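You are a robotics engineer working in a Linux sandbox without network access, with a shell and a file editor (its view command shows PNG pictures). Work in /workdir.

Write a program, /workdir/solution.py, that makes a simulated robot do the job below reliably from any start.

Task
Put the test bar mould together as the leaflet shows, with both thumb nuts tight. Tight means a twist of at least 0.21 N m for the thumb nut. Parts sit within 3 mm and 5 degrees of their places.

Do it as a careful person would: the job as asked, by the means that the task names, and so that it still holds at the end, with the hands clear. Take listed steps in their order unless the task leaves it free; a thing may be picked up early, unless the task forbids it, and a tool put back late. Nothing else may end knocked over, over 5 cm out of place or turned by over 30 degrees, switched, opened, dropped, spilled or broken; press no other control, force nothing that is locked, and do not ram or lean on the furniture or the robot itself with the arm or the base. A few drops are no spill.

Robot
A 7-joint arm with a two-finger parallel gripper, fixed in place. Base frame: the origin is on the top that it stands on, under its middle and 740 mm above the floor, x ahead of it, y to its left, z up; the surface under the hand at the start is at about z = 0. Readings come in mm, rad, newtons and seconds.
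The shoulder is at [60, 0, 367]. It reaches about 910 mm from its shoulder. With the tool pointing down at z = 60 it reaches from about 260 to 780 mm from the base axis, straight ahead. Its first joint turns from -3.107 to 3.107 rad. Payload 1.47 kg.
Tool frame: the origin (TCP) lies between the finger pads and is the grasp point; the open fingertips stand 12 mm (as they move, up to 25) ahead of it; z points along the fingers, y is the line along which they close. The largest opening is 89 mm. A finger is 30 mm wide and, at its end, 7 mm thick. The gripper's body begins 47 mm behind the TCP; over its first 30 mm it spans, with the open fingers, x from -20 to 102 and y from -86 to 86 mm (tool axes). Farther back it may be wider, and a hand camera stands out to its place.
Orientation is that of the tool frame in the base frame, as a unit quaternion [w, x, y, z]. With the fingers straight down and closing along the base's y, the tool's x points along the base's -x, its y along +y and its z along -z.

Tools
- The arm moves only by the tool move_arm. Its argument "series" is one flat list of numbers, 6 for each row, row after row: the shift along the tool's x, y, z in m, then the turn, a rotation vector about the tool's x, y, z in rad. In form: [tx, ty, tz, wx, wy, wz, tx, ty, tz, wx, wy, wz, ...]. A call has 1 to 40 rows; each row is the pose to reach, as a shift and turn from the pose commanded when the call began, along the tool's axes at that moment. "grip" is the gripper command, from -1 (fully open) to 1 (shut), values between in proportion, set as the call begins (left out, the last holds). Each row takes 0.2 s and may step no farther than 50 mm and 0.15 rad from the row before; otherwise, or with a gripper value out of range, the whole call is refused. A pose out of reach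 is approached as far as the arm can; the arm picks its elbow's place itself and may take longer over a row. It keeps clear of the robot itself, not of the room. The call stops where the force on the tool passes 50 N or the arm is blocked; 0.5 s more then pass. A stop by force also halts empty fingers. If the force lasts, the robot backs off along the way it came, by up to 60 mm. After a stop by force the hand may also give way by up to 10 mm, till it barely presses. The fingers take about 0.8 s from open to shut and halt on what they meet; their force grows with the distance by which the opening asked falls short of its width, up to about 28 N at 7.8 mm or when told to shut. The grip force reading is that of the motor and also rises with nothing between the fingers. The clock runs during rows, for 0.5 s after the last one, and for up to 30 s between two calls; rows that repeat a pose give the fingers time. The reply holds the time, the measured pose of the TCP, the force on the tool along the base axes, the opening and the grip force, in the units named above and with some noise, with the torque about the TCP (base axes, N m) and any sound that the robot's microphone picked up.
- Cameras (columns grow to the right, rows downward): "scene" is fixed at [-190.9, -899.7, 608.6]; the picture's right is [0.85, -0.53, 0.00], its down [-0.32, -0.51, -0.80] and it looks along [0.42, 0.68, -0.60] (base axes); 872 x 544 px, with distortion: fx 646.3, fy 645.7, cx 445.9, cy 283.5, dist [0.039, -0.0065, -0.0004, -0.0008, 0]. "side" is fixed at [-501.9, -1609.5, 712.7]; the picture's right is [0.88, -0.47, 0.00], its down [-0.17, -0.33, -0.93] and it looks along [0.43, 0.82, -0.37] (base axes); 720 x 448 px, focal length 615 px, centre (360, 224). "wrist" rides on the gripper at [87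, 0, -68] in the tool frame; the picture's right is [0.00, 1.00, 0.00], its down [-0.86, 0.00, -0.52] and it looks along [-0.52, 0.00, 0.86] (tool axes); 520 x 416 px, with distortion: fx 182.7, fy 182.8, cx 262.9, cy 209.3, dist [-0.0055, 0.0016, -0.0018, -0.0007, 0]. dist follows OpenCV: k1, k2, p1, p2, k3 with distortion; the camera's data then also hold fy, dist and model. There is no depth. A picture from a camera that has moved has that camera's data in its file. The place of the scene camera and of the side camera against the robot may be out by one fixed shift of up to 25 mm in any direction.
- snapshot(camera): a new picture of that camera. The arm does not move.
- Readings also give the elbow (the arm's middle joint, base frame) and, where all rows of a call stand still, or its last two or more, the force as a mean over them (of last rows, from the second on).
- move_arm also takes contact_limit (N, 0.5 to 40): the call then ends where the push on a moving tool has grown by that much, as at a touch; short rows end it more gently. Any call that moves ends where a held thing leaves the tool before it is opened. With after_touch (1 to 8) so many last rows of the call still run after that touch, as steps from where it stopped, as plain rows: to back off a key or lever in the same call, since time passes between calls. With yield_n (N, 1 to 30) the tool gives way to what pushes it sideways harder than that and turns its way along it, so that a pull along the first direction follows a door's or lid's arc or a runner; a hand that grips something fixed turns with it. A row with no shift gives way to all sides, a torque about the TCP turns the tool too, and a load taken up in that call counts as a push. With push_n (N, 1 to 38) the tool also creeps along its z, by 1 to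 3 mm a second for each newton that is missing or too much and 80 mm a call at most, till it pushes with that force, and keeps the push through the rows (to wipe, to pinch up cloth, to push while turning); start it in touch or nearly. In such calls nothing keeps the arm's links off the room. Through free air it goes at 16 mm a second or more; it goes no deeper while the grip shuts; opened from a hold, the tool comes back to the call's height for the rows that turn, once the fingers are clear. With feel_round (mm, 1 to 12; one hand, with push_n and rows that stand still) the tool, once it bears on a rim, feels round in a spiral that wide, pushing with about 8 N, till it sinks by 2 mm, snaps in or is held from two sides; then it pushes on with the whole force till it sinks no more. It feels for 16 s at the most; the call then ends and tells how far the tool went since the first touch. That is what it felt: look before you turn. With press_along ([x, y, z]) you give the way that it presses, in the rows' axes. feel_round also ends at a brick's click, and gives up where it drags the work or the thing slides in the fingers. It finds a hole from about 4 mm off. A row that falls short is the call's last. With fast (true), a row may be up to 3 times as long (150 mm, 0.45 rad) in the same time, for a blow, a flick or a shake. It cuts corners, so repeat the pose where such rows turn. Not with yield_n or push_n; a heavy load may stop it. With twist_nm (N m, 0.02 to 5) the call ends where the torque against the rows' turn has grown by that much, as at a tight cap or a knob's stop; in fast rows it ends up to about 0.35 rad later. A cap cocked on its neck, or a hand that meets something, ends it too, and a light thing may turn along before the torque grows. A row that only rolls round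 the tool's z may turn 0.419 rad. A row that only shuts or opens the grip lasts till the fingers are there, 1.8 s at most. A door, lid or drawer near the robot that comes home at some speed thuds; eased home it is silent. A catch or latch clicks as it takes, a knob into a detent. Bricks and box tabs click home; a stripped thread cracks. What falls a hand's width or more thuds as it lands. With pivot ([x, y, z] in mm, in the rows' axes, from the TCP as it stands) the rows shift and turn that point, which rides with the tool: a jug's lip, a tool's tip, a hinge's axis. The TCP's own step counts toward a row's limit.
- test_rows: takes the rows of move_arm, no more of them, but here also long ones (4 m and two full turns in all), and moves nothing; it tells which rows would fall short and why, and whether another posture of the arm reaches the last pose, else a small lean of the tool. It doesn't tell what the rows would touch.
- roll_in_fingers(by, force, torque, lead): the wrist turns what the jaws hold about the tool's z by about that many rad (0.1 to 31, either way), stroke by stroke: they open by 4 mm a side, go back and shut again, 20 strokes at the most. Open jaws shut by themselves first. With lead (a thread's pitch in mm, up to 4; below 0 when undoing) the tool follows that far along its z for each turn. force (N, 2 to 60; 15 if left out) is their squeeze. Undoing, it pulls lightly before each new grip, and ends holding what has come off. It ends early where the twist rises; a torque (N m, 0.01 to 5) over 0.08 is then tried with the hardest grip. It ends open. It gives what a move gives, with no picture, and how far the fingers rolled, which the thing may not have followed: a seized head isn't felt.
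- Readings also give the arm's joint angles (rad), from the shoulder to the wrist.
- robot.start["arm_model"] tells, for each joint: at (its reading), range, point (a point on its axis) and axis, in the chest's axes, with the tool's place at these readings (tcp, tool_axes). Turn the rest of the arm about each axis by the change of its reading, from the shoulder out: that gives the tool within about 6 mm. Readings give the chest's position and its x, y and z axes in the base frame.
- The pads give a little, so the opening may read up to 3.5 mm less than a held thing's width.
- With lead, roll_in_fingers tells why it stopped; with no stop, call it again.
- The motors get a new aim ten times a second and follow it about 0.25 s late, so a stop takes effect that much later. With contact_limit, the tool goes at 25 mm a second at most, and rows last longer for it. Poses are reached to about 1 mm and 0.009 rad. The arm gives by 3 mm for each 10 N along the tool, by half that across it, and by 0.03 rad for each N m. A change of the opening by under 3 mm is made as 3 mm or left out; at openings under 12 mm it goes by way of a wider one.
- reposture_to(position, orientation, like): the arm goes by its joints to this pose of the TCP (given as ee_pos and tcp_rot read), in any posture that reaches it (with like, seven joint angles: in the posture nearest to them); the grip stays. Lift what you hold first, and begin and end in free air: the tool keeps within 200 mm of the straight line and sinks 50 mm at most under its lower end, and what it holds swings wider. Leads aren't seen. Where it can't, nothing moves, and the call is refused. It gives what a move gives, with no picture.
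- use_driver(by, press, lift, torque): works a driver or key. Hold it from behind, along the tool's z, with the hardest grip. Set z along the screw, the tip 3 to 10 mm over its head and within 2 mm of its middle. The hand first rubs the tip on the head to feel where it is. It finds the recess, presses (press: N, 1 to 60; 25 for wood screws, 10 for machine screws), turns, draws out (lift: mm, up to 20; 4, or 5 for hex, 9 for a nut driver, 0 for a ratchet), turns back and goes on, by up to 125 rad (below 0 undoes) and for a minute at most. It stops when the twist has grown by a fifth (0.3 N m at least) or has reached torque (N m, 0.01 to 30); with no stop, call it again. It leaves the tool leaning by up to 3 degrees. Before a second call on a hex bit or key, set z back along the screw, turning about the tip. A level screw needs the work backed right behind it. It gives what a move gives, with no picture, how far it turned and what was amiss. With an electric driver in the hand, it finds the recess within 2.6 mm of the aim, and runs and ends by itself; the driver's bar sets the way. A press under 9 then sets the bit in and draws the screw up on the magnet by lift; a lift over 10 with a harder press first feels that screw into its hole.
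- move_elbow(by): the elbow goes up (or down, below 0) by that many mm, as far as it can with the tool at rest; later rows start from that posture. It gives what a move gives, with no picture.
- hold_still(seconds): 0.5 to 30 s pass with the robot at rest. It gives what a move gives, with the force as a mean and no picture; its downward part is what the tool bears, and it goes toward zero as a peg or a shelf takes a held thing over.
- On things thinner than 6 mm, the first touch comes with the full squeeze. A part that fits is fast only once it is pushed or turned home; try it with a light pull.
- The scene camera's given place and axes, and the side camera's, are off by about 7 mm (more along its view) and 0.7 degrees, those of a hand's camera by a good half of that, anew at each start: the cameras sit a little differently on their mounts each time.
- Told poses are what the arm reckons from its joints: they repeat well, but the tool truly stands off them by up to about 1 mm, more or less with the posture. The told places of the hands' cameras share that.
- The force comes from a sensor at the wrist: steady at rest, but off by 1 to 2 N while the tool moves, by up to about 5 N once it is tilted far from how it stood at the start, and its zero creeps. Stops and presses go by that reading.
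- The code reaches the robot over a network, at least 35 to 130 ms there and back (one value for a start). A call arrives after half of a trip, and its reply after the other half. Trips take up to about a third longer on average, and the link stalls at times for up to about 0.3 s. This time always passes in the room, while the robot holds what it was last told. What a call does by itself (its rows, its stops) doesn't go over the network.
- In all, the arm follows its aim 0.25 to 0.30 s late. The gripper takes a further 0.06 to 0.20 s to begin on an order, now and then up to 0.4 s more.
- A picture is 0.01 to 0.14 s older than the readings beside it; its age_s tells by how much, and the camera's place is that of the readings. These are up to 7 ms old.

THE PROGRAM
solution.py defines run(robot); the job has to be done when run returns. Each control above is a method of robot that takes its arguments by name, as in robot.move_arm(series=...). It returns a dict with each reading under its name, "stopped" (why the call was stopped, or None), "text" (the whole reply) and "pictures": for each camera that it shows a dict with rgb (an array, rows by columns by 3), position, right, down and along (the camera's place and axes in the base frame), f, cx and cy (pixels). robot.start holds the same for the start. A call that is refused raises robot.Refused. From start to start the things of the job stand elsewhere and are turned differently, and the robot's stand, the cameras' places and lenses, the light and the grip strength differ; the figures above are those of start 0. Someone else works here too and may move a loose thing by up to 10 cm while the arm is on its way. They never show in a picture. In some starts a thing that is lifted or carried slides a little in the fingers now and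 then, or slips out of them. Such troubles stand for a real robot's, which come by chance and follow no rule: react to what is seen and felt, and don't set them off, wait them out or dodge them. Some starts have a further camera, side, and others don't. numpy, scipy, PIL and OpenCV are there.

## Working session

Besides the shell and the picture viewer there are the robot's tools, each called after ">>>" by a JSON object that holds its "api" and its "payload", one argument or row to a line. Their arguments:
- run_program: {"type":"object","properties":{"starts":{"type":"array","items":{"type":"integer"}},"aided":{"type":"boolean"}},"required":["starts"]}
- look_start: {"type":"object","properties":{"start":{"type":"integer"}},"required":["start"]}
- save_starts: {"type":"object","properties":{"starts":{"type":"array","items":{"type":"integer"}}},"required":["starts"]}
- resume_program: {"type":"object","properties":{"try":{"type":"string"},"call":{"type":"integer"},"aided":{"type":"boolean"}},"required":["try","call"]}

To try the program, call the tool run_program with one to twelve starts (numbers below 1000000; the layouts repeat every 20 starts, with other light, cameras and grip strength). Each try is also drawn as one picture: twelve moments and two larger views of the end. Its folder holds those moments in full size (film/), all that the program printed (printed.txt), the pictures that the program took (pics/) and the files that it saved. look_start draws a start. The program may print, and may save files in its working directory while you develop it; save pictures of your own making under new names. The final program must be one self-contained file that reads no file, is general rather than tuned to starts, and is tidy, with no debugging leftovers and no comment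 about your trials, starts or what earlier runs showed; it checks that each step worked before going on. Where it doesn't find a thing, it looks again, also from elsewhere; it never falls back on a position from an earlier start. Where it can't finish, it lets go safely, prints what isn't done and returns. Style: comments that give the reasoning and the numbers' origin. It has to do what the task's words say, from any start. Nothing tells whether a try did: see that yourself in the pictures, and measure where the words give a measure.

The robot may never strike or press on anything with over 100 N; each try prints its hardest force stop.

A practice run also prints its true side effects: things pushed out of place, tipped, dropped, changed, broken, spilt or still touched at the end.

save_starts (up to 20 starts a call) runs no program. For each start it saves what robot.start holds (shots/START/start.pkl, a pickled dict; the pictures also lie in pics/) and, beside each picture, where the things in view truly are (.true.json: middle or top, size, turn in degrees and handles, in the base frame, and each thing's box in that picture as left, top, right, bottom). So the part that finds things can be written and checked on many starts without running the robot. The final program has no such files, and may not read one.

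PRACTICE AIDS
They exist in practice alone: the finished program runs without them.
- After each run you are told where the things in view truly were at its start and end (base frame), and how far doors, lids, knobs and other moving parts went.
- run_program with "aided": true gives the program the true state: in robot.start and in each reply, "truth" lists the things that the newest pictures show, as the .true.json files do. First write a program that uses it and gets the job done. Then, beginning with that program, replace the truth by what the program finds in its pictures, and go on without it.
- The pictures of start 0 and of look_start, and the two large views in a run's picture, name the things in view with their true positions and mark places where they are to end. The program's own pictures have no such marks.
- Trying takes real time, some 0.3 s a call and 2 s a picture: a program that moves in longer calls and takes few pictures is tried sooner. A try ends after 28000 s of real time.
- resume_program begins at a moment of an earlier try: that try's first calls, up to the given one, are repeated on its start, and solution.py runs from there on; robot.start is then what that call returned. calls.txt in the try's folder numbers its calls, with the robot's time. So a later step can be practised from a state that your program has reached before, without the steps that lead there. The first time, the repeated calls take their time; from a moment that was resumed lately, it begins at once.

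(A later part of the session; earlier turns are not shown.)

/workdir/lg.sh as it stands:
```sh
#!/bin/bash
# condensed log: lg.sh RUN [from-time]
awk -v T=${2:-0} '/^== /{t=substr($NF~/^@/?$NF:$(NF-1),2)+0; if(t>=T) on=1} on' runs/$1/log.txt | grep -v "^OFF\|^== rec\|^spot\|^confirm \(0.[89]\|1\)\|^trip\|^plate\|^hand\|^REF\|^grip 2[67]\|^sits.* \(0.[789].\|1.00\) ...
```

>>> {"api": "run_program", "payload": {
  "starts": [140,143,145,148,151,153,156,159],
  "aided": true
}}

```text
start 140: the program ran to its end; ended at 3348 s after 1935 calls; force stops 0; side effects: none; picture: runs/051_start140/film.png
truly, at the start (base frame, mm): slotted end bar middle [190.0, -66.0, 11.0], turned -88.0 degrees; clamp strap middle [366.0, 59.0, 5.0], turned -90.0 degrees; slotted end bar middle [243.0, -5.0, 11.0], turned -89.0 degrees; clamp strap middle [321.0, 148.0, 5.0], turned -98.0 degrees; divider strip middle [261.0, -468.0, 23.0], turned -82.0 degrees; divider strip middle [293.0, -463.0, 23.0], turned -82.0 degrees; divider strip middle [325.0, -459.0, 23.0], turned -82.0 degrees; divider strip middle [356.0, -454.0, 23.0], turned -82.0 degrees; divider strip middle [388.0, -450.0, 23.0], turned -82.0 degrees; stop block middle [199.0, -500.0, 19.0], turned -119.0 degrees; stop block middle [140.0, -530.0, 19.0], turned -117.0 degrees; stop block middle [241.0, -569.0, 19.0], turned -57.0 degrees; thumb nut middle [195.0, -652.0, 9.0], turned -110.0 degrees; thumb nut middle [356.0, -587.0, 9.0], turned -82.0 degrees; divider holder middle [325.0, -459.0, 10.0], turned -82.0 degrees; leaflet middle [569.0, -322.0, 133.0], turned -93.0 degrees
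truly, at the end (base frame, mm): slotted end bar middle [240.0, -172.0, 29.0], turned 90.0 degrees; clamp strap middle [240.0, -327.0, 45.0], turned -90.0 degrees; slotted end bar middle [239.0, -327.0, 29.0], turned -90.0 degrees; clamp strap middle [240.0, -173.0, 45.0], turned -90.0 degrees; divider strip middle [265.0, -249.0, 29.0], turned -90.0 degrees; divider strip middle [240.0, -250.0, 29.0], turned -90.0 degrees; divider strip middle [292.0, -251.0, 29.0], turned -90.0 degrees; divider strip middle [214.0, -251.0, 29.0], turned 90.0 degrees; divider strip middle [188.0, -251.0, 29.0], turned -90.0 degrees; stop block middle [252.0, -240.0, 37.0], turned -90.0 degrees; stop block middle [201.0, -291.0, 37.0], turned -90.0 degrees; stop block middle [227.0, -265.0, 37.0], turned -180.0 degrees; thumb nut middle [240.0, -327.0, 59.0], turned -109.0 degrees; thumb nut middle [240.0, -173.0, 59.0], turned -39.0 degrees; mould base plate middle [240.0, -250.0, 33.0], turned -90.0 degrees; divider holder middle [325.0, -459.0, 10.0], turned -82.0 degrees
Done: the mould is together and both thumb nuts are tight.

start 143: the program ran to its end; ended at 2046 s after 1699 calls; force stops 0; side effects: none; picture: runs/051_start143/film.png
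truly, at the start (base frame, mm): slotted end bar middle [205.0, -95.0, 11.0], turned -96.0 degrees; clamp strap middle [249.0, 45.0, 5.0], turned -97.0 degrees; slotted end bar middle [262.0, -30.0, 11.0], turned -86.0 degrees; clamp strap middle [200.0, 140.0, 5.0], turned -59.0 degrees; divider strip middle [229.0, -492.0, 23.0], turned -92.0 degrees; divider strip middle [261.0, -493.0, 23.0], turned -92.0 degrees; divider strip middle [293.0, -494.0, 23.0], turned -92.0 degrees; divider strip middle [325.0, -495.0, 23.0], turned -92.0 degrees; divider strip middle [357.0, -496.0, 23.0], turned -92.0 degrees; stop block middle [104.0, -627.0, 19.0], turned -83.0 degrees; stop block middle [184.0, -642.0, 19.0], turned -68.0 degrees; stop block middle [407.0, -574.0, 19.0], turned -53.0 degrees; thumb nut middle [317.0, -651.0, 9.0], turned -65.0 degrees; thumb nut middle [159.0, -550.0, 9.0], turned -100.0 degrees; mould base plate middle [240.0, -250.0, 33.0], turned -90.0 degrees; divider holder middle [293.0, -494.0, 10.0], turned -92.0 degrees
truly, at the end (base frame, mm): slotted end bar middle [240.0, -173.0, 29.0], turned 90.0 degrees; clamp strap middle [249.0, 45.0, 5.0], turned -97.0 degrees; slotted end bar middle [240.0, -328.0, 29.0], turned -90.0 degrees; clamp strap middle [200.0, 140.0, 5.0], turned -59.0 degrees; divider strip middle [214.0, -251.0, 29.0], turned -90.0 degrees; divider strip middle [239.0, -250.0, 29.0], turned -90.0 degrees; divider strip middle [266.0, -251.0, 29.0], turned 90.0 degrees; divider strip middle [188.0, -251.0, 29.0], turned 90.0 degrees; divider strip middle [292.0, -251.0, 29.0], turned 90.0 degrees; stop block middle [200.0, -291.0, 37.0], turned -180.0 degrees; stop block middle [400.0, -250.0, 19.0], turned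 -90.0 degrees; stop block middle [226.0, -265.0, 37.0], turned 0.0 degrees; thumb nut middle [317.0, -651.0, 9.0], turned -65.0 degrees; thumb nut middle [159.0, -550.0, 9.0], turned -100.0 degrees; mould base plate middle [240.0, -250.0, 33.0], turned -90.0 degrees; leaflet middle [586.0, -114.0, 133.0], turned -94.0 degrees
! slip? move_arm 696.3 [ 222. -554.  156.] [ 222. -554.  156.] 32.5 ['heard: thud']
Not done: the stop blocks, clamp straps, thumb nuts (it went wrong twelve times).

start 145: the program ran to its end; ended at 2418 s after 1547 calls; force stops 0; side effects: none; picture: runs/051_start145/film.png
truly, at the start (base frame, mm): slotted end bar middle [692.0, -320.0, 11.0], turned -180.0 degrees; clamp strap middle [758.0, -130.0, 5.0], turned 150.0 degrees; slotted end bar middle [775.0, -309.0, 11.0], turned -173.0 degrees; clamp strap middle [870.0, -105.0, 5.0], turned 162.0 degrees; divider strip middle [322.0, -263.0, 23.0], turned -164.0 degrees; divider strip middle [331.0, -294.0, 23.0], turned -164.0 degrees; divider strip middle [340.0, -324.0, 23.0], turned -164.0 degrees; divider strip middle [349.0, -355.0, 23.0], turned -164.0 degrees; divider strip middle [357.0, -386.0, 23.0], turned -164.0 degrees; stop block middle [185.0, -157.0, 19.0], turned -176.0 degrees; stop block middle [281.0, -157.0, 19.0], turned -169.0 degrees; stop block middle [192.0, -230.0, 19.0], turned 173.0 degrees; thumb nut middle [93.0, -315.0, 9.0], turned -156.0 degrees; thumb nut middle [118.0, -237.0, 9.0], turned 158.0 degrees; divider holder middle [340.0, -324.0, 10.0], turned -164.0 degrees
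truly, at the end (base frame, mm): slotted end bar middle [468.0, -233.0, 29.0], turned 179.0 degrees; clamp strap middle [468.0, -233.0, 45.0], turned -1.0 degrees; slotted end bar middle [621.0, -235.0, 29.0], turned -1.0 degrees; clamp strap middle [621.0, -235.0, 45.0], turned 179.0 degrees; divider strip middle [544.0, -208.0, 29.0], turned 179.0 degrees; divider strip middle [544.0, -181.0, 29.0], turned 179.0 degrees; divider strip middle [544.0, -233.0, 29.0], turned 179.0 degrees; divider strip middle [544.0, -260.0, 29.0], turned -1.0 degrees; divider strip middle [544.0, -285.0, 29.0], turned 179.0 degrees; stop block middle [554.0, -246.0, 37.0], turned 179.0 degrees; stop block middle [529.0, -221.0, 37.0], turned -91.0 degrees; stop block middle [505.0, -195.0, 37.0], turned 180.0 degrees; thumb nut middle [467.0, -233.0, 59.0], turned -9.0 degrees; thumb nut middle [621.0, -235.0, 59.0], turned -130.0 degrees; mould base plate middle [544.0, -234.0, 33.0], turned 179.0 degrees; divider holder middle [340.0, -324.0, 10.0], turned -164.0 degrees
! slip? move_arm 764.2 [ 328. -177.  149.] [ 326. -178.  149.] 32.3 ['heard: thud']
! slip? move_arm 1593.4 [ 473. -238.   92.] [ 473. -239.  107.] 0.0 []
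! slip? move_arm 1640.9 [ 473. -240.   88.] [ 471. -239.  115.] 0.0 []
! slip? move_arm 1685.7 [ 471. -237.   87.] [ 471. -237.  115.] 0.0 []
! slip? move_arm 1720.4 [ 470. -237.   87.] [ 470. -237.  114.] 0.0 []
! slip? move_arm 1759.2 [ 469. -235.   87.] [ 470. -236.  116.] 0.0 []
! slip? move_arm 1793.2 [ 470. -234.   87.] [ 469. -234.  114.] 0.0 []
! slip? move_arm 2093.1 [ 623. -240.   88.] [ 622. -240.  117.] 0.0 []
! slip? move_arm 2137.8 [ 622. -239.   87.] [ 622. -239.  114.] 0.0 []
! slip? move_arm 2181.3 [ 623. -239.   88.] [ 622. -239.  116.] 0.0 []
! slip? move_arm 2221.2 [ 623. -238.   88.] [ 623. -238.  117.] 0.0 []
Done: the mould is together and both thumb nuts are tight.

start 148: the program ran to its end; ended at 1108 s after 756 calls; force stops 0; side effects: none; picture: runs/051_start148/film.png
truly, at the start (base frame, mm): slotted end bar middle [334.0, 126.0, 11.0], turned -36.0 degrees; clamp strap middle [221.0, 173.0, 5.0], turned -32.0 degrees; slotted end bar middle [196.0, 0.0, 11.0], turned -48.0 degrees; clamp strap middle [173.0, 331.0, 5.0], turned -17.0 degrees; divider strip middle [518.0, -184.0, 23.0], turned -65.0 degrees; divider strip middle [546.0, -170.0, 23.0], turned -65.0 degrees; divider strip middle [575.0, -156.0, 23.0], turned -65.0 degrees; divider strip middle [604.0, -143.0, 23.0], turned -65.0 degrees; divider strip middle [633.0, -129.0, 23.0], turned -65.0 degrees; stop block middle [421.0, -300.0, 19.0], turned -30.0 degrees; stop block middle [619.0, -352.0, 19.0], turned -17.0 degrees; stop block middle [681.0, -85.0, 19.0], turned -41.0 degrees; thumb nut middle [525.0, -349.0, 9.0], turned -67.0 degrees; thumb nut middle [733.0, -307.0, 9.0], turned -81.0 degrees; divider holder middle [575.0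, -156.0, 10.0], turned -65.0 degrees; mould base plate middle [382.0, -42.0, 33.0], turned -45.0 degrees
truly, at the end (base frame, mm): slotted end bar middle [327.0, 13.0, 29.0], turned 135.0 degrees; clamp strap middle [436.0, -97.0, 45.0], turned 135.0 degrees; slotted end bar middle [436.0, -98.0, 29.0], turned -45.0 degrees; clamp strap middle [328.0, 12.0, 45.0], turned 135.0 degrees; divider strip middle [420.0, -7.0, 29.0], turned -45.0 degrees; divider strip middle [401.0, -25.0, 29.0], turned -45.0 degrees; divider strip middle [381.0, -42.0, 29.0], turned -45.0 degrees; divider strip middle [362.0, -60.0, 29.0], turned -46.0 degrees; divider strip middle [343.0, -78.0, 29.0], turned -45.0 degrees; stop block middle [381.0, -99.0, 37.0], turned 135.0 degrees; stop block middle [383.0, -26.0, 37.0], turned 134.0 degrees; stop block middle [382.0, -63.0, 37.0], turned -135.0 degrees; thumb nut middle [327.0, 12.0, 59.0], turned -95.0 degrees; thumb nut middle [435.0, -97.0, 59.0], turned 8.0 degrees; mould base plate middle [381.0, -43.0, 33.0], turned -45.0 degrees; divider holder middle [575.0, -157.0, 10.0], turned -65.0 degrees
! slip? move_arm 931.6 [436. -96. 106.] [433. -96.  99.] 0.0 []
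Done: the mould is together and both thumb nuts are tight.

start 151: the program ran to its end; ended at 1781 s after 1191 calls; force stops 0; side effects: none; picture: runs/051_start151/film.png
truly, at the start (base frame, mm): slotted end bar middle [612.0, -341.0, 11.0], turned 135.0 degrees; clamp strap middle [804.0, -366.0, 5.0], turned 129.0 degrees; slotted end bar middle [757.0, -298.0, 11.0], turned 121.0 degrees; clamp strap middle [704.0, -504.0, 5.0], turned 108.0 degrees; divider strip middle [411.0, 13.0, 23.0], turned 120.0 degrees; divider strip middle [384.0, -3.0, 23.0], turned 120.0 degrees; divider strip middle [356.0, -19.0, 23.0], turned 120.0 degrees; divider strip middle [328.0, -35.0, 23.0], turned 120.0 degrees; divider strip middle [301.0, -51.0, 23.0], turned 120.0 degrees; stop block middle [379.0, 149.0, 19.0], turned 107.0 degrees; stop block middle [243.0, 81.0, 19.0], turned 99.0 degrees; stop block middle [207.0, -25.0, 19.0], turned -174.0 degrees; thumb nut middle [291.0, 204.0, 9.0], turned 152.0 degrees; thumb nut middle [164.0, 52.0, 9.0], turned 140.0 degrees; divider holder middle [356.0, -19.0, 10.0], turned 120.0 degrees; mould base plate middle [502.0, -205.0, 33.0], turned 135.0 degrees
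truly, at the end (base frame, mm): slotted end bar middle [448.0, -150.0, 29.0], turned 135.0 degrees; clamp strap middle [557.0, -260.0, 45.0], turned 135.0 degrees; slotted end bar middle [557.0, -260.0, 29.0], turned -45.0 degrees; clamp strap middle [448.0, -151.0, 45.0], turned -45.0 degrees; divider strip middle [484.0, -224.0, 29.0], turned -45.0 degrees; divider strip middle [503.0, -206.0, 29.0], turned -45.0 degrees; divider strip middle [465.0, -241.0, 29.0], turned 135.0 degrees; divider strip middle [521.0, -187.0, 29.0], turned -45.0 degrees; divider strip middle [538.0, -167.0, 29.0], turned 135.0 degrees; stop block middle [500.0, -222.0, 37.0], turned -135.0 degrees; stop block middle [501.0, -185.0, 37.0], turned -45.0 degrees; stop block middle [501.0, -150.0, 37.0], turned -45.0 degrees; thumb nut middle [448.0, -151.0, 59.0], turned 115.0 degrees; thumb nut middle [556.0, -260.0, 59.0], turned 143.0 degrees; mould base plate middle [502.0, -205.0, 33.0], turned 135.0 degrees; leaflet middle [313.0, -508.0, 133.0], turned 140.0 degrees
! slip? move_arm 1614.9 [ 556. -260.   87.] [ 556. -260.  114.] 0.0 []
Done: the mould is together and both thumb nuts are tight.

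start 153: the program ran to its end; ended at 1307 s after 906 calls; force stops 0; side effects: none; picture: runs/051_start153/film.png
truly, at the start (base frame, mm): slotted end bar middle [193.0, -182.0, 11.0], turned -100.0 degrees; clamp strap middle [197.0, -16.0, 5.0], turned -90.0 degrees; slotted end bar middle [197.0, -93.0, 11.0], turned -87.0 degrees; clamp strap middle [307.0, 50.0, 5.0], turned -82.0 degrees; divider strip middle [170.0, -560.0, 23.0], turned -88.0 degrees; divider strip middle [202.0, -559.0, 23.0], turned -88.0 degrees; divider strip middle [234.0, -558.0, 23.0], turned -88.0 degrees; divider strip middle [266.0, -557.0, 23.0], turned -88.0 degrees; divider strip middle [298.0, -556.0, 23.0], turned -88.0 degrees; stop block middle [66.0, -715.0, 19.0], turned -88.0 degrees; stop block middle [247.0, -696.0, 19.0], turned -87.0 degrees; stop block middle [405.0, -709.0, 19.0], turned -61.0 degrees; thumb nut middle [125.0, -712.0, 9.0], turned -86.0 degrees; thumb nut middle [166.0, -772.0, 9.0], turned -103.0 degrees; divider holder middle [234.0, -558.0, 10.0], turned -88.0 degrees; mould base plate middle [240.0, -350.0, 33.0], turned -90.0 degrees
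truly, at the end (base frame, mm): slotted end bar middle [240.0, -428.0, 29.0], turned -90.0 degrees; clamp strap middle [241.0, -274.0, 45.0], turned -90.0 degrees; slotted end bar middle [240.0, -272.0, 29.0], turned 90.0 degrees; clamp strap middle [240.0, -427.0, 45.0], turned 90.0 degrees; divider strip middle [214.0, -351.0, 29.0], turned -90.0 degrees; divider strip middle [266.0, -349.0, 29.0], turned -90.0 degrees; divider strip middle [188.0, -351.0, 29.0], turned -90.0 degrees; divider strip middle [241.0, -349.0, 29.0], turned -90.0 degrees; divider strip middle [292.0, -351.0, 29.0], turned -90.0 degrees; stop block middle [200.0, -391.0, 37.0], turned -90.0 degrees; stop block middle [227.0, -365.0, 37.0], turned 0.0 degrees; stop block middle [254.0, -340.0, 37.0], turned 90.0 degrees; thumb nut middle [240.0, -273.0, 59.0], turned 62.0 degrees; thumb nut middle [240.0, -427.0, 59.0], turned 91.0 degrees; mould base plate middle [240.0, -350.0, 33.0], turned -90.0 degrees; leaflet middle [468.0, -354.0, 133.0], turned -82.0 degrees
! slip? move_arm 568.5 [ 106. -676.  149.] [ 106. -676.  149.] 32.4 ['heard: thud']
Done: the mould is together and both thumb nuts are tight.

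start 156: the program ran to its end; ended at 2014 s after 1372 calls; force stops 0; side effects: none; picture: runs/051_start156/film.png
truly, at the start (base frame, mm): slotted end bar middle [186.0, 210.0, 11.0], turned -100.0 degrees; clamp strap middle [244.0, 368.0, 5.0], turned -84.0 degrees; slotted end bar middle [173.0, 302.0, 11.0], turned -87.0 degrees; clamp strap middle [125.0, 461.0, 5.0], turned -80.0 degrees; divider strip middle [208.0, -174.0, 23.0], turned -80.0 degrees; divider strip middle [239.0, -168.0, 23.0], turned -80.0 degrees; divider strip middle [271.0, -163.0, 23.0], turned -80.0 degrees; divider strip middle [302.0, -157.0, 23.0], turned -80.0 degrees; divider strip middle [334.0, -151.0, 23.0], turned -80.0 degrees; stop block middle [75.0, -310.0, 19.0], turned -69.0 degrees; stop block middle [302.0, -260.0, 19.0], turned -110.0 degrees; stop block middle [196.0, -326.0, 19.0], turned -114.0 degrees; thumb nut middle [139.0, -250.0, 9.0], turned -84.0 degrees; thumb nut middle [143.0, -376.0, 9.0], turned -71.0 degrees; leaflet middle [571.0, -70.0, 133.0], turned -98.0 degrees; divider holder middle [271.0, -163.0, 10.0], turned -80.0 degrees
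truly, at the end (base frame, mm): slotted end bar middle [239.0, 128.0, 29.0], turned 90.0 degrees; clamp strap middle [241.0, -27.0, 45.0], turned -90.0 degrees; slotted end bar middle [240.0, -27.0, 29.0], turned -90.0 degrees; clamp strap middle [240.0, 128.0, 45.0], turned -90.0 degrees; divider strip middle [291.0, 51.0, 29.0], turned 90.0 degrees; divider strip middle [266.0, 51.0, 29.0], turned 90.0 degrees; divider strip middle [214.0, 50.0, 29.0], turned 90.0 degrees; divider strip middle [240.0, 50.0, 29.0], turned 90.0 degrees; divider strip middle [188.0, 50.0, 29.0], turned -90.0 degrees; stop block middle [227.0, 35.0, 37.0], turned 0.0 degrees; stop block middle [201.0, 9.0, 37.0], turned -90.0 degrees; stop block middle [253.0, 60.0, 37.0], turned 180.0 degrees; thumb nut middle [239.0, 127.0, 59.0], turned -23.0 degrees; thumb nut middle [240.0, -27.0, 59.0], turned -21.0 degrees; mould base plate middle [240.0, 50.0, 33.0], turned -90.0 degrees; divider holder middle [271.0, -163.0, 10.0], turned -80.0 degrees
! slip? move_arm 1540.0 [304. 236. 119.] [304. 237. 119.] 48.3 ['heard: thud']
Done: the mould is together and both thumb nuts are tight.

start 159: the program ran to its end; ended at 1781 s after 1178 calls; force stops 1, the hardest at 50 N; side effects: none; picture: runs/051_start159/film.png
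truly, at the start (base frame, mm): slotted end bar middle [636.0, -307.0, 11.0], turned 147.0 degrees; clamp strap middle [785.0, -387.0, 5.0], turned 134.0 degrees; slotted end bar middle [777.0, -284.0, 11.0], turned 120.0 degrees; clamp strap middle [654.0, -540.0, 5.0], turned 104.0 degrees; divider strip middle [395.0, 57.0, 23.0], turned 155.0 degrees; divider strip middle [382.0, 28.0, 23.0], turned 155.0 degrees; divider strip middle [369.0, -1.0, 23.0], turned 155.0 degrees; divider strip middle [355.0, -30.0, 23.0], turned 155.0 degrees; divider strip middle [342.0, -59.0, 23.0], turned 155.0 degrees; stop block middle [429.0, 129.0, 19.0], turned 160.0 degrees; stop block middle [205.0, 46.0, 19.0], turned 147.0 degrees; stop block middle [288.0, -107.0, 19.0], turned 117.0 degrees; thumb nut middle [229.0, 163.0, 9.0], turned 136.0 degrees; thumb nut middle [293.0, 174.0, 9.0], turned 108.0 degrees; leaflet middle [329.0, -379.0, 133.0], turned 131.0 degrees; mould base plate middle [502.0, -205.0, 33.0], turned 135.0 degrees
truly, at the end (base frame, mm): slotted end bar middle [446.0, -150.0, 29.0], turned 136.0 degrees; clamp strap middle [556.0, -259.0, 45.0], turned -45.0 degrees; slotted end bar middle [556.0, -259.0, 29.0], turned -45.0 degrees; clamp strap middle [446.0, -151.0, 45.0], turned 135.0 degrees; divider strip middle [537.0, -167.0, 29.0], turned -44.0 degrees; divider strip middle [520.0, -187.0, 29.0], turned 135.0 degrees; divider strip middle [502.0, -205.0, 29.0], turned 135.0 degrees; divider strip middle [482.0, -223.0, 29.0], turned -45.0 degrees; divider strip middle [465.0, -242.0, 29.0], turned 135.0 degrees; stop block middle [499.0, -221.0, 37.0], turned 135.0 degrees; stop block middle [500.0, -149.0, 37.0], turned -45.0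 degrees; stop block middle [499.0, -185.0, 37.0], turned -45.0 degrees; thumb nut middle [556.0, -259.0, 59.0], turned 15.0 degrees; thumb nut middle [446.0, -151.0, 59.0], turned -151.0 degrees; mould base plate middle [501.0, -205.0, 33.0], turned 135.0 degrees; leaflet middle [329.0, -379.0, 133.0], turned 131.0 degrees
! slip? reposture_to 324.6 [ 721. -267.  108.] [ 679. -249.  106.] 0.0 []
! slip? move_arm 880.8 [520. -95. 164.] [520. -94. 164.] 32.5 ['heard: thud, thud']
! slip? move_arm 1350.8 [293. 175.  32.] [292. 175.  93.] 0.0 []
! slip? move_arm 1416.2 [ 449. -151.   95.] [ 449. -151.  110.] 0.0 []
! slip? move_arm 1456.9 [ 445. -151.   96.] [ 445. -151.  115.] 0.0 []
Done: the mould is together and both thumb nuts are tight.
```

```bash
cd /workdir && ls && wc -l src/* && W=190 ./lg.sh 051_start143 600 | sed 's/AIM[^|]*|//' | head -120
```

```text
__pycache__
ba0.npy
ba0.py
ba1.py
ba2.py
bak
base1.py
build.sh
cam.py
core.py
dev_drop.py
dev_run.py
dev_slot.py
dev_stand.py
dev_survey.py
dev_x.py
ed.py
fake.py
final.sh
kin.py
lg.sh
lib0.py
mont.py
o1.txt
o2.txt
p1.py
p2.py
p3.py
p4.py
p5.py
p6.py
p7.py
p8.py
p9.py
pics
pidx.py
rel.py
runs
shots
solution.py
src
start0
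t1.pkl
t1.py
t10.py
t11.py
t12.py
t13.py
t14.py
t15.py
t16.py
t17.py
t18.py
t19.py
t2.py
t20.py
t21.py
t22.py
t23.py
t24.py
t25.py
t26.py
t27.py
t28.py
t29.py
t3.py
t30.py
t31.py
t32.py
t33.py
t4.py
t40.py
t41.py
t42.py
t43.py
t44.py
t45.py
t46.py
t47.py
t48.py
t49.py
t5.py
t50.py
t51.py
t52.py
t53.py
t54.py
t55.py
t56.py
t57.py
t58.py
t59.py
t6.py
t60.pkl
t60.py
t61.py
t7.py
t8.py
t9.py
tab.py
v
   175 src/a_geom.py
   409 src/b_robot.py
   222 src/c_parts.py
   369 src/d_see.py
   444 src/e_scene.py
   205 src/f_plan.py
   474 src/g_job.py
  2298 total
== divider @628.3 
plan 1.3 divider (355.6,-496.9,11.5|88.0) [0 0 -34.67|0 0 0] (0.0,52.0,18.0|0.0) 0
grip 5.9 [-0.3  0.  -0.1] [-0.20 -0.07 1.01|-0 0.001 -0.004]
 hand [0.68 -0.41 -0.51|-0 0 -0] 0.84 31 plate [0.31 -0.51 0.63|-0 0.002 0.001] 0.78 258
 end 1 along 1.8 True level False in short 2.6 [-0.1  0.2  0.6] [1.31 0.63 2.61|0.002 -0.004 0.002] True
== inspect @667.0 
== stop block @680.1 
plan 0.7 stop block (183.3,-642.7,-0.0|21.3) [0 0 -54.00|0 0 0] (40.0,-39.0,18.0|180.0) 0
grip 18.3 [-0.5  0.   0.2] [0.59 0.20 0.44|0.002 -0.003 0.006]
inject stop block [0 0] [ 221. -555.  102.] in plate [304. -18.]
! slip? move_arm 696.3 [ 222. -554.  156.] [ 222. -554.  156.] 32.5 ['heard: thud']
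TA: the part has left the fingers
== setback @698.2 
! dropped stop block [ 221. -554.  102.]
recognise stop block [ 221. -554.] 3 [('41', 'p block', '0.82', '[236.29 -659.65 -0.81|0 -0 -1.978]')]
  true [([237, -658, 9], 156, 90)] found [ 236. -660.    9.]
plan 2.1 lying stop block (236.3,-659.6,0.0|-113.3) [-11.64 0 -27.63|0 1.000 0] (190.4,-139.1,19.0|-92.8) 0
confirm 0.79 53 [0.25 -0.21 -1.13|-0 -0 -0.005] 5
grip 18.3 [-1.1  1.5  0.4] [0.87 -0.08 -0.51|0.007 -0.004 -0.007]
recognise stop block [ 100. -450.] 3 [('75', 'p block', '0.96', '[99.37 -451.05 0.24|0 -0 -1.557]'), ('71', 'p block', '0.97', '[99.34 -451.06 0.27|0 -0 0.016]')]
  true [([100, -451, 19], -179, 180)] found [  99. -451.   19.]
plan 0.7 stop block (99.4,-451.0,0.0|-179.2) [0 0 -54.00|0 0 0] (40.0,-39.0,18.0|180.0) 0
grip 18.3 [-0.2 -0.4  0.2] [0.51 -0.05 0.50|-0.002 0.002 -0.004]
 hand [-0.15 -0.18 -0.27|0 0 0] 1.00 27 plate [0.69 0.26 0.64|-0.001 0.002 0.001] 0.87 221
 down 13.8 in short 13.8 [ 0.  -0.5  0.3] [-0.21 -0.26 13.81|-0.003 -0.001 0] True
 down 14.2 in short 14.2 [-0.1 -0.5  0.3] [-0.19 -0.35 14.24|-0.001 -0.004 0.001] True
 down 13.9 in short 13.9 [-0.2 -0.5  0. ] [-0.29 -0.06 13.85|0.001 -0.002 0.016] True
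down 13.9 in short 13.9 [-0.1 -0.5  0.5] [-0.47 -0.32 13.93|0.001 0 -0.011] True
TA: the stop block did not go in
== setback @837.2 
down 14.1 in short 14.1 [ 0.  -0.1 -0.4] [-0.23 -0.07 14.05|0.001 0 0.004] True
down 13.7 in short 13.7 [ 0.  -0.3 -0.4] [0.86 -0.27 13.68|0 0.004 0.003] True
 down 14.2 in short 14.2 [-0.1 -0.3  0.2] [-1.97 -0.24 14.17|0.001 0.005 0.004] True
down 14.2 in short 14.2 [ 0.1 -0.3  0.4] [-0.62 0.96 14.19|-0.004 0.003 0.004] True
 down 14.1 in short 14.1 [-0.2 -0.4  0.4] [-0.54 -1.34 14.14|0.001 0.003 0.003] True
TA: the stop block did not go in
== setback @874.2 
plan 0.7 stop block (100.0,-450.0,-0.0|135.0) [0 0 -54.00|0 0 0] (40.0,-39.0,18.0|0.0) 0
grip 18.3 [-0.1 -0.1  0. ] [0.53 -0.52 0.34|0.001 0.001 0]
 hand [0.41 -0.13 0.27|0 0.006 0] 1.00 27 plate [0.13 -0.35 0.82|-0 0.003 0.002] 0.89 233
 down 14.6 in short 14.6 [-0.2 -0.2  0.3] [0.35 0.39 14.62|0.001 -0.003 -0.003] True
down 14.4 in short 14.4 [-0.1 -0.1  0.2] [0.77 0.54 14.43|0.003 0.002 -0.003] True
 down 14.4 in short 14.3 [-0.1 -0.6  0.2] [0.68 0.33 14.28|0.002 0.001 0.013] True
 down 14.2 in short 14.3 [-0.1 -0.2  0.3] [1.10 0.49 14.34|-0.001 0.001 -0.017] True
TA: the stop block did not go in
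== setback @937.4 
 hand [0.53 -0.22 0.31|-0 0.004 0] 0.96 27 plate [0.04 -0.22 0.86|0.001 0.003 0.002] 0.92 229
 down 14.7 in short 14.7 [-0.1 -0.4  0.4] [0.70 0.24 14.68|0.003 -0.001 -0.001] True
 down 14.5 in short 14.5 [-0.1 -0.5  0.1] [1.97 0.66 14.46|0.003 0.004 -0.002] True
down 14.5 in short 14.5 [ 0.1 -0.3  0.4] [-0.32 0.26 14.50|0.004 0 -0.002] True
down 14.1 in short 14.0 [-0.5  0.1  0.7] [0.62 1.27 13.97|-0.002 -0 -0.001] True
down 14.5 in short 14.4 [-0.2 -0.4  0. ] [1.40 -1.08 14.43|-0 0 -0.001] True
TA: the stop block did not go in
== setback @974.2 
plan 0.7 stop block (100.0,-450.0,-0.0|135.0) [0 0 -54.00|0 0 0] (40.0,-39.0,18.0|-90.0) 0
grip 18.3 [ 0.  -0.2 -0.1] [-0.50 -0.39 1.18|-0.001 -0.001 0.005]
 hand [-0.03 -0.18 -0.28|0 -0.013 0] 1.00 27 plate [-0.07 0.86 0.87|0.004 0.008 0.002] 0.93 241
 down 14.8 in short 14.7 [-0.1 -0.6  0.3] [0.01 0.23 14.71|-0.002 -0.001 -0.001] True
 down 14.8 in short 14.8 [-0.5 -0.4  0.7] [0.22 0.79 14.80|-0 0.001 -0] True
 down 14.7 in short 14.8 [ 0.2 -0.6  0.2] [-0.28 0.12 14.79|-0.004 0.001 0.013] True
 down 14.8 in short 14.6 [-0.1 -0.7 -0.1] [-0.37 0.28 14.60|-0.001 0.003 -0.014] True
TA: the stop block did not go in
== setback @1032.4 
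 hand [0 -0.15 -0.22|0 -0.013 0] 1.00 27 plate [0.09 0.98 0.95|0.004 0.006 0.001] 0.94 239
 down 14.3 in short 14.3 [-0.2 -0.5  0.2] [0.17 0.50 14.30|0.004 -0.003 0.005] True
 down 14.6 in short 14.6 [-0.4 -0.3  0.7] [1.49 -0.07 14.56|-0.001 -0.003 -0.001] True
 down 14.7 in short 14.6 [-0.4 -0.4  0.6] [-0.48 0.54 14.65|-0 -0.002 -0] True
 down 14.7 in short 14.7 [-0.4 -0.1  1. ] [0.89 1.26 14.71|-0.002 -0.003 -0.002] True
 down 14.8 in short 14.8 [ 0.  -0.6  0.2] [0.72 -0.59 14.82|-0.003 -0.002 0] True
TA: the stop block did not go in
== setback @1069.7 
plan 0.7 stop block (100.0,-450.0,-0.0|-90.0) [0 0 -54.00|0 0 0] (40.0,-39.0,18.0|90.0) 0
grip 18.3 [-0.2 -0.4 -0.2] [-0.74 0.09 1.38|0.001 -0.003 -0.002]
 hand [0.18 -0.30 0.18|-0 0.001 -0] 1.00 27 plate [0.80 0.21 1.05|0.004 0.006 0.001] 0.87 338
 down 14.6 in short 14.6 [ 0.1 -0.7  0.1] [0.21 -0.31 14.59|0.001 -0.001 -0.005] True
down 14.5 in short 14.5 [-0.1 -0.7  0. ] [0.32 -0.25 14.50|-0 -0.001 -0.002] True
 down 14.6 in short 14.6 [-0.1 -0.5  0.1] [0.34 -0.36 14.64|0 -0.001 0.016] True
 down 14.6 in short 14.6 [ 0.4 -0.5  0.2] [0.29 -0.29 14.62|0.002 -0.002 -0.015] True
TA: the stop block did not go in
== setback @1128.0 
 hand [0.22 -0.26 0.22|-0 0.002 -0] 1.00 27 plate [0.64 0.10 1.06|0.002 0.007 0.001] 0.86 337
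 down 14.9 in short 14.9 [ 0.1 -0.6  0.4] [0.07 -0.70 14.94|-0.003 -0 -0.001] True
down 14.8 in short 14.8 [ 0.1 -0.6  0.3] [1.26 -0.42 14.79|-0.004 0 -0.002] True
down 14.7 in short 14.7 [ 0.1 -0.6  0.2] [-1.28 -0.71 14.72|-0.003 0 -0.002] True
 down 14.5 in short 14.5 [-0.2 -0.1  0.6] [-0.57 0.98 14.46|-0.003 0.002 -0.001] True
 down 14.7 in short 14.7 [-0.1 -0.2  0.7] [-0.31 -1.63 14.71|-0.003 0.002 -0.001] True
TA: the stop block did not go in
== setback @1165.3 
plan 1.4 stop block (100.0,-450.0,-0.0|-90.0) [2.06 0 -57.32|0 -0.300 0] (40.0,-39.0,18.0|0.0) 0
grip 18.3 [ 0.7 -0.4  0. ] [-0.87 0.23 1.41|0.002 0.002 0.002]
 hand [-0.25 -0.38 -0.03|0 0.014 0] 0.97 32 plate [0.45 -0.43 0.57|0.005 -0.001 -0.001] 0.85 282
 down 15.0 in short 15.0 [0.1 0.  0.8] [0.54 0.06 14.99|-0.003 -0.001 -0.001] True
 down 14.6 in short 14.6 [-0.1 -0.1  1.1] [-0.34 0.57 14.63|-0.001 0.003 0.001] True
down 15.2 in short 15.2 [ 0.3 -0.5  0.8] [0.88 0.38 15.16|-0 -0.001 0.018] True
 down 15.1 in short 15.1 [ 0.1 -0.2  0.9] [0.63 0.09 15.09|0.001 0.001 -0.013] True
TA: the stop block did not go in
== setback @1227.7 
 hand [-0.11 -0.42 0.17|0 0.016 -0] 0.97 32 plate [0.62 -0.50 0.87|0.003 0.001 -0.001] 0.86 282
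 down 14.7 in short 14.7 [ 0.  -0.3  0.9] [0.54 0.41 14.71|0.003 0.001 -0] True
 down 15.2 in short 15.2 [ 0.4 -0.2  1. ] [2.07 0.26 15.16|-0 0.004 0.003] True
down 14.5 in short 14.5 [ 0.1 -0.3  0.7] [-0.21 0.66 14.51|-0.002 -0.001 0.003] True
 down 14.8 in short 14.8 [-0.1  0.1  0.9] [0.49 1.33 14.81|-0.001 -0.003 0.002] True
 down 15.0 in short 15.0 [ 0.2 -0.1  0.7] [0.83 -1.17 15.05|-0.003 -0.002 0.002] True
TA: the stop block did not go in
== setback @1264.8 
plan 1.4 stop block (102.9,-627.3,-0.0|-83.2) [-2.06 0 -57.32|0 0.300 0] (40.0,-39.0,18.0|-90.0) 0
grip 18.3 [-0.7 -0.3 -0.4] [0.71 -0.35 0.27|-0.001 -0.004 -0.001]
down -1.2 in short -1.2 [0.4 0.8 0.2] [-0.21 0.07 -1.24|0.001 -0.003 -0] True
== stop block @1312.2 
plan 1.6 stop block (100.0,-450.0,-0.0|-90.0) [2.06 0 -57.32|0 -0.300 0] (15.0,-13.0,18.0|-90.0) 0
grip 18.3 [ 0.3 -0.4 -0.1] [-0.52 0.43 1.44|0.001 -0 -0.010]
 hand [-0.83 -0.30 -0.38|0 0.005 -0] 1.00 32 plate [0.10 0.69 1.02|0.001 0.003 0.001] 0.87 309
 down 13.6 in short 13.6 [-0.9 -0.6  0.9] [-0.63 -0.16 13.62|-0.002 0.003 -0.005] True
 down 13.5 in short 13.5 [-0.9 -0.7  1.3] [-0.24 -0.24 13.53|-0.003 0.003 0.004] True
 down 13.8 in short 13.8 [-1.  -0.9  1. ] [0.09 0.62 13.80|0.001 -0 0.015] True
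 down 13.7 in short 13.7 [-0.9 -0.7  0.7] [-0.15 0.36 13.74|-0.001 0.003 -0.010] True
TA: the stop block did not go in
== setback @1359.0 
 hand [-0.82 -0.32 -0.36|0 0.005 -0] 1.00 32 plate [-0.10 0.43 0.85|-0 0.004 0.003] 0.86 309
 down 13.9 in short 13.9 [-0.9 -0.8  0.6] [-0.49 0.61 13.94|-0.001 0.003 0.004] True
```

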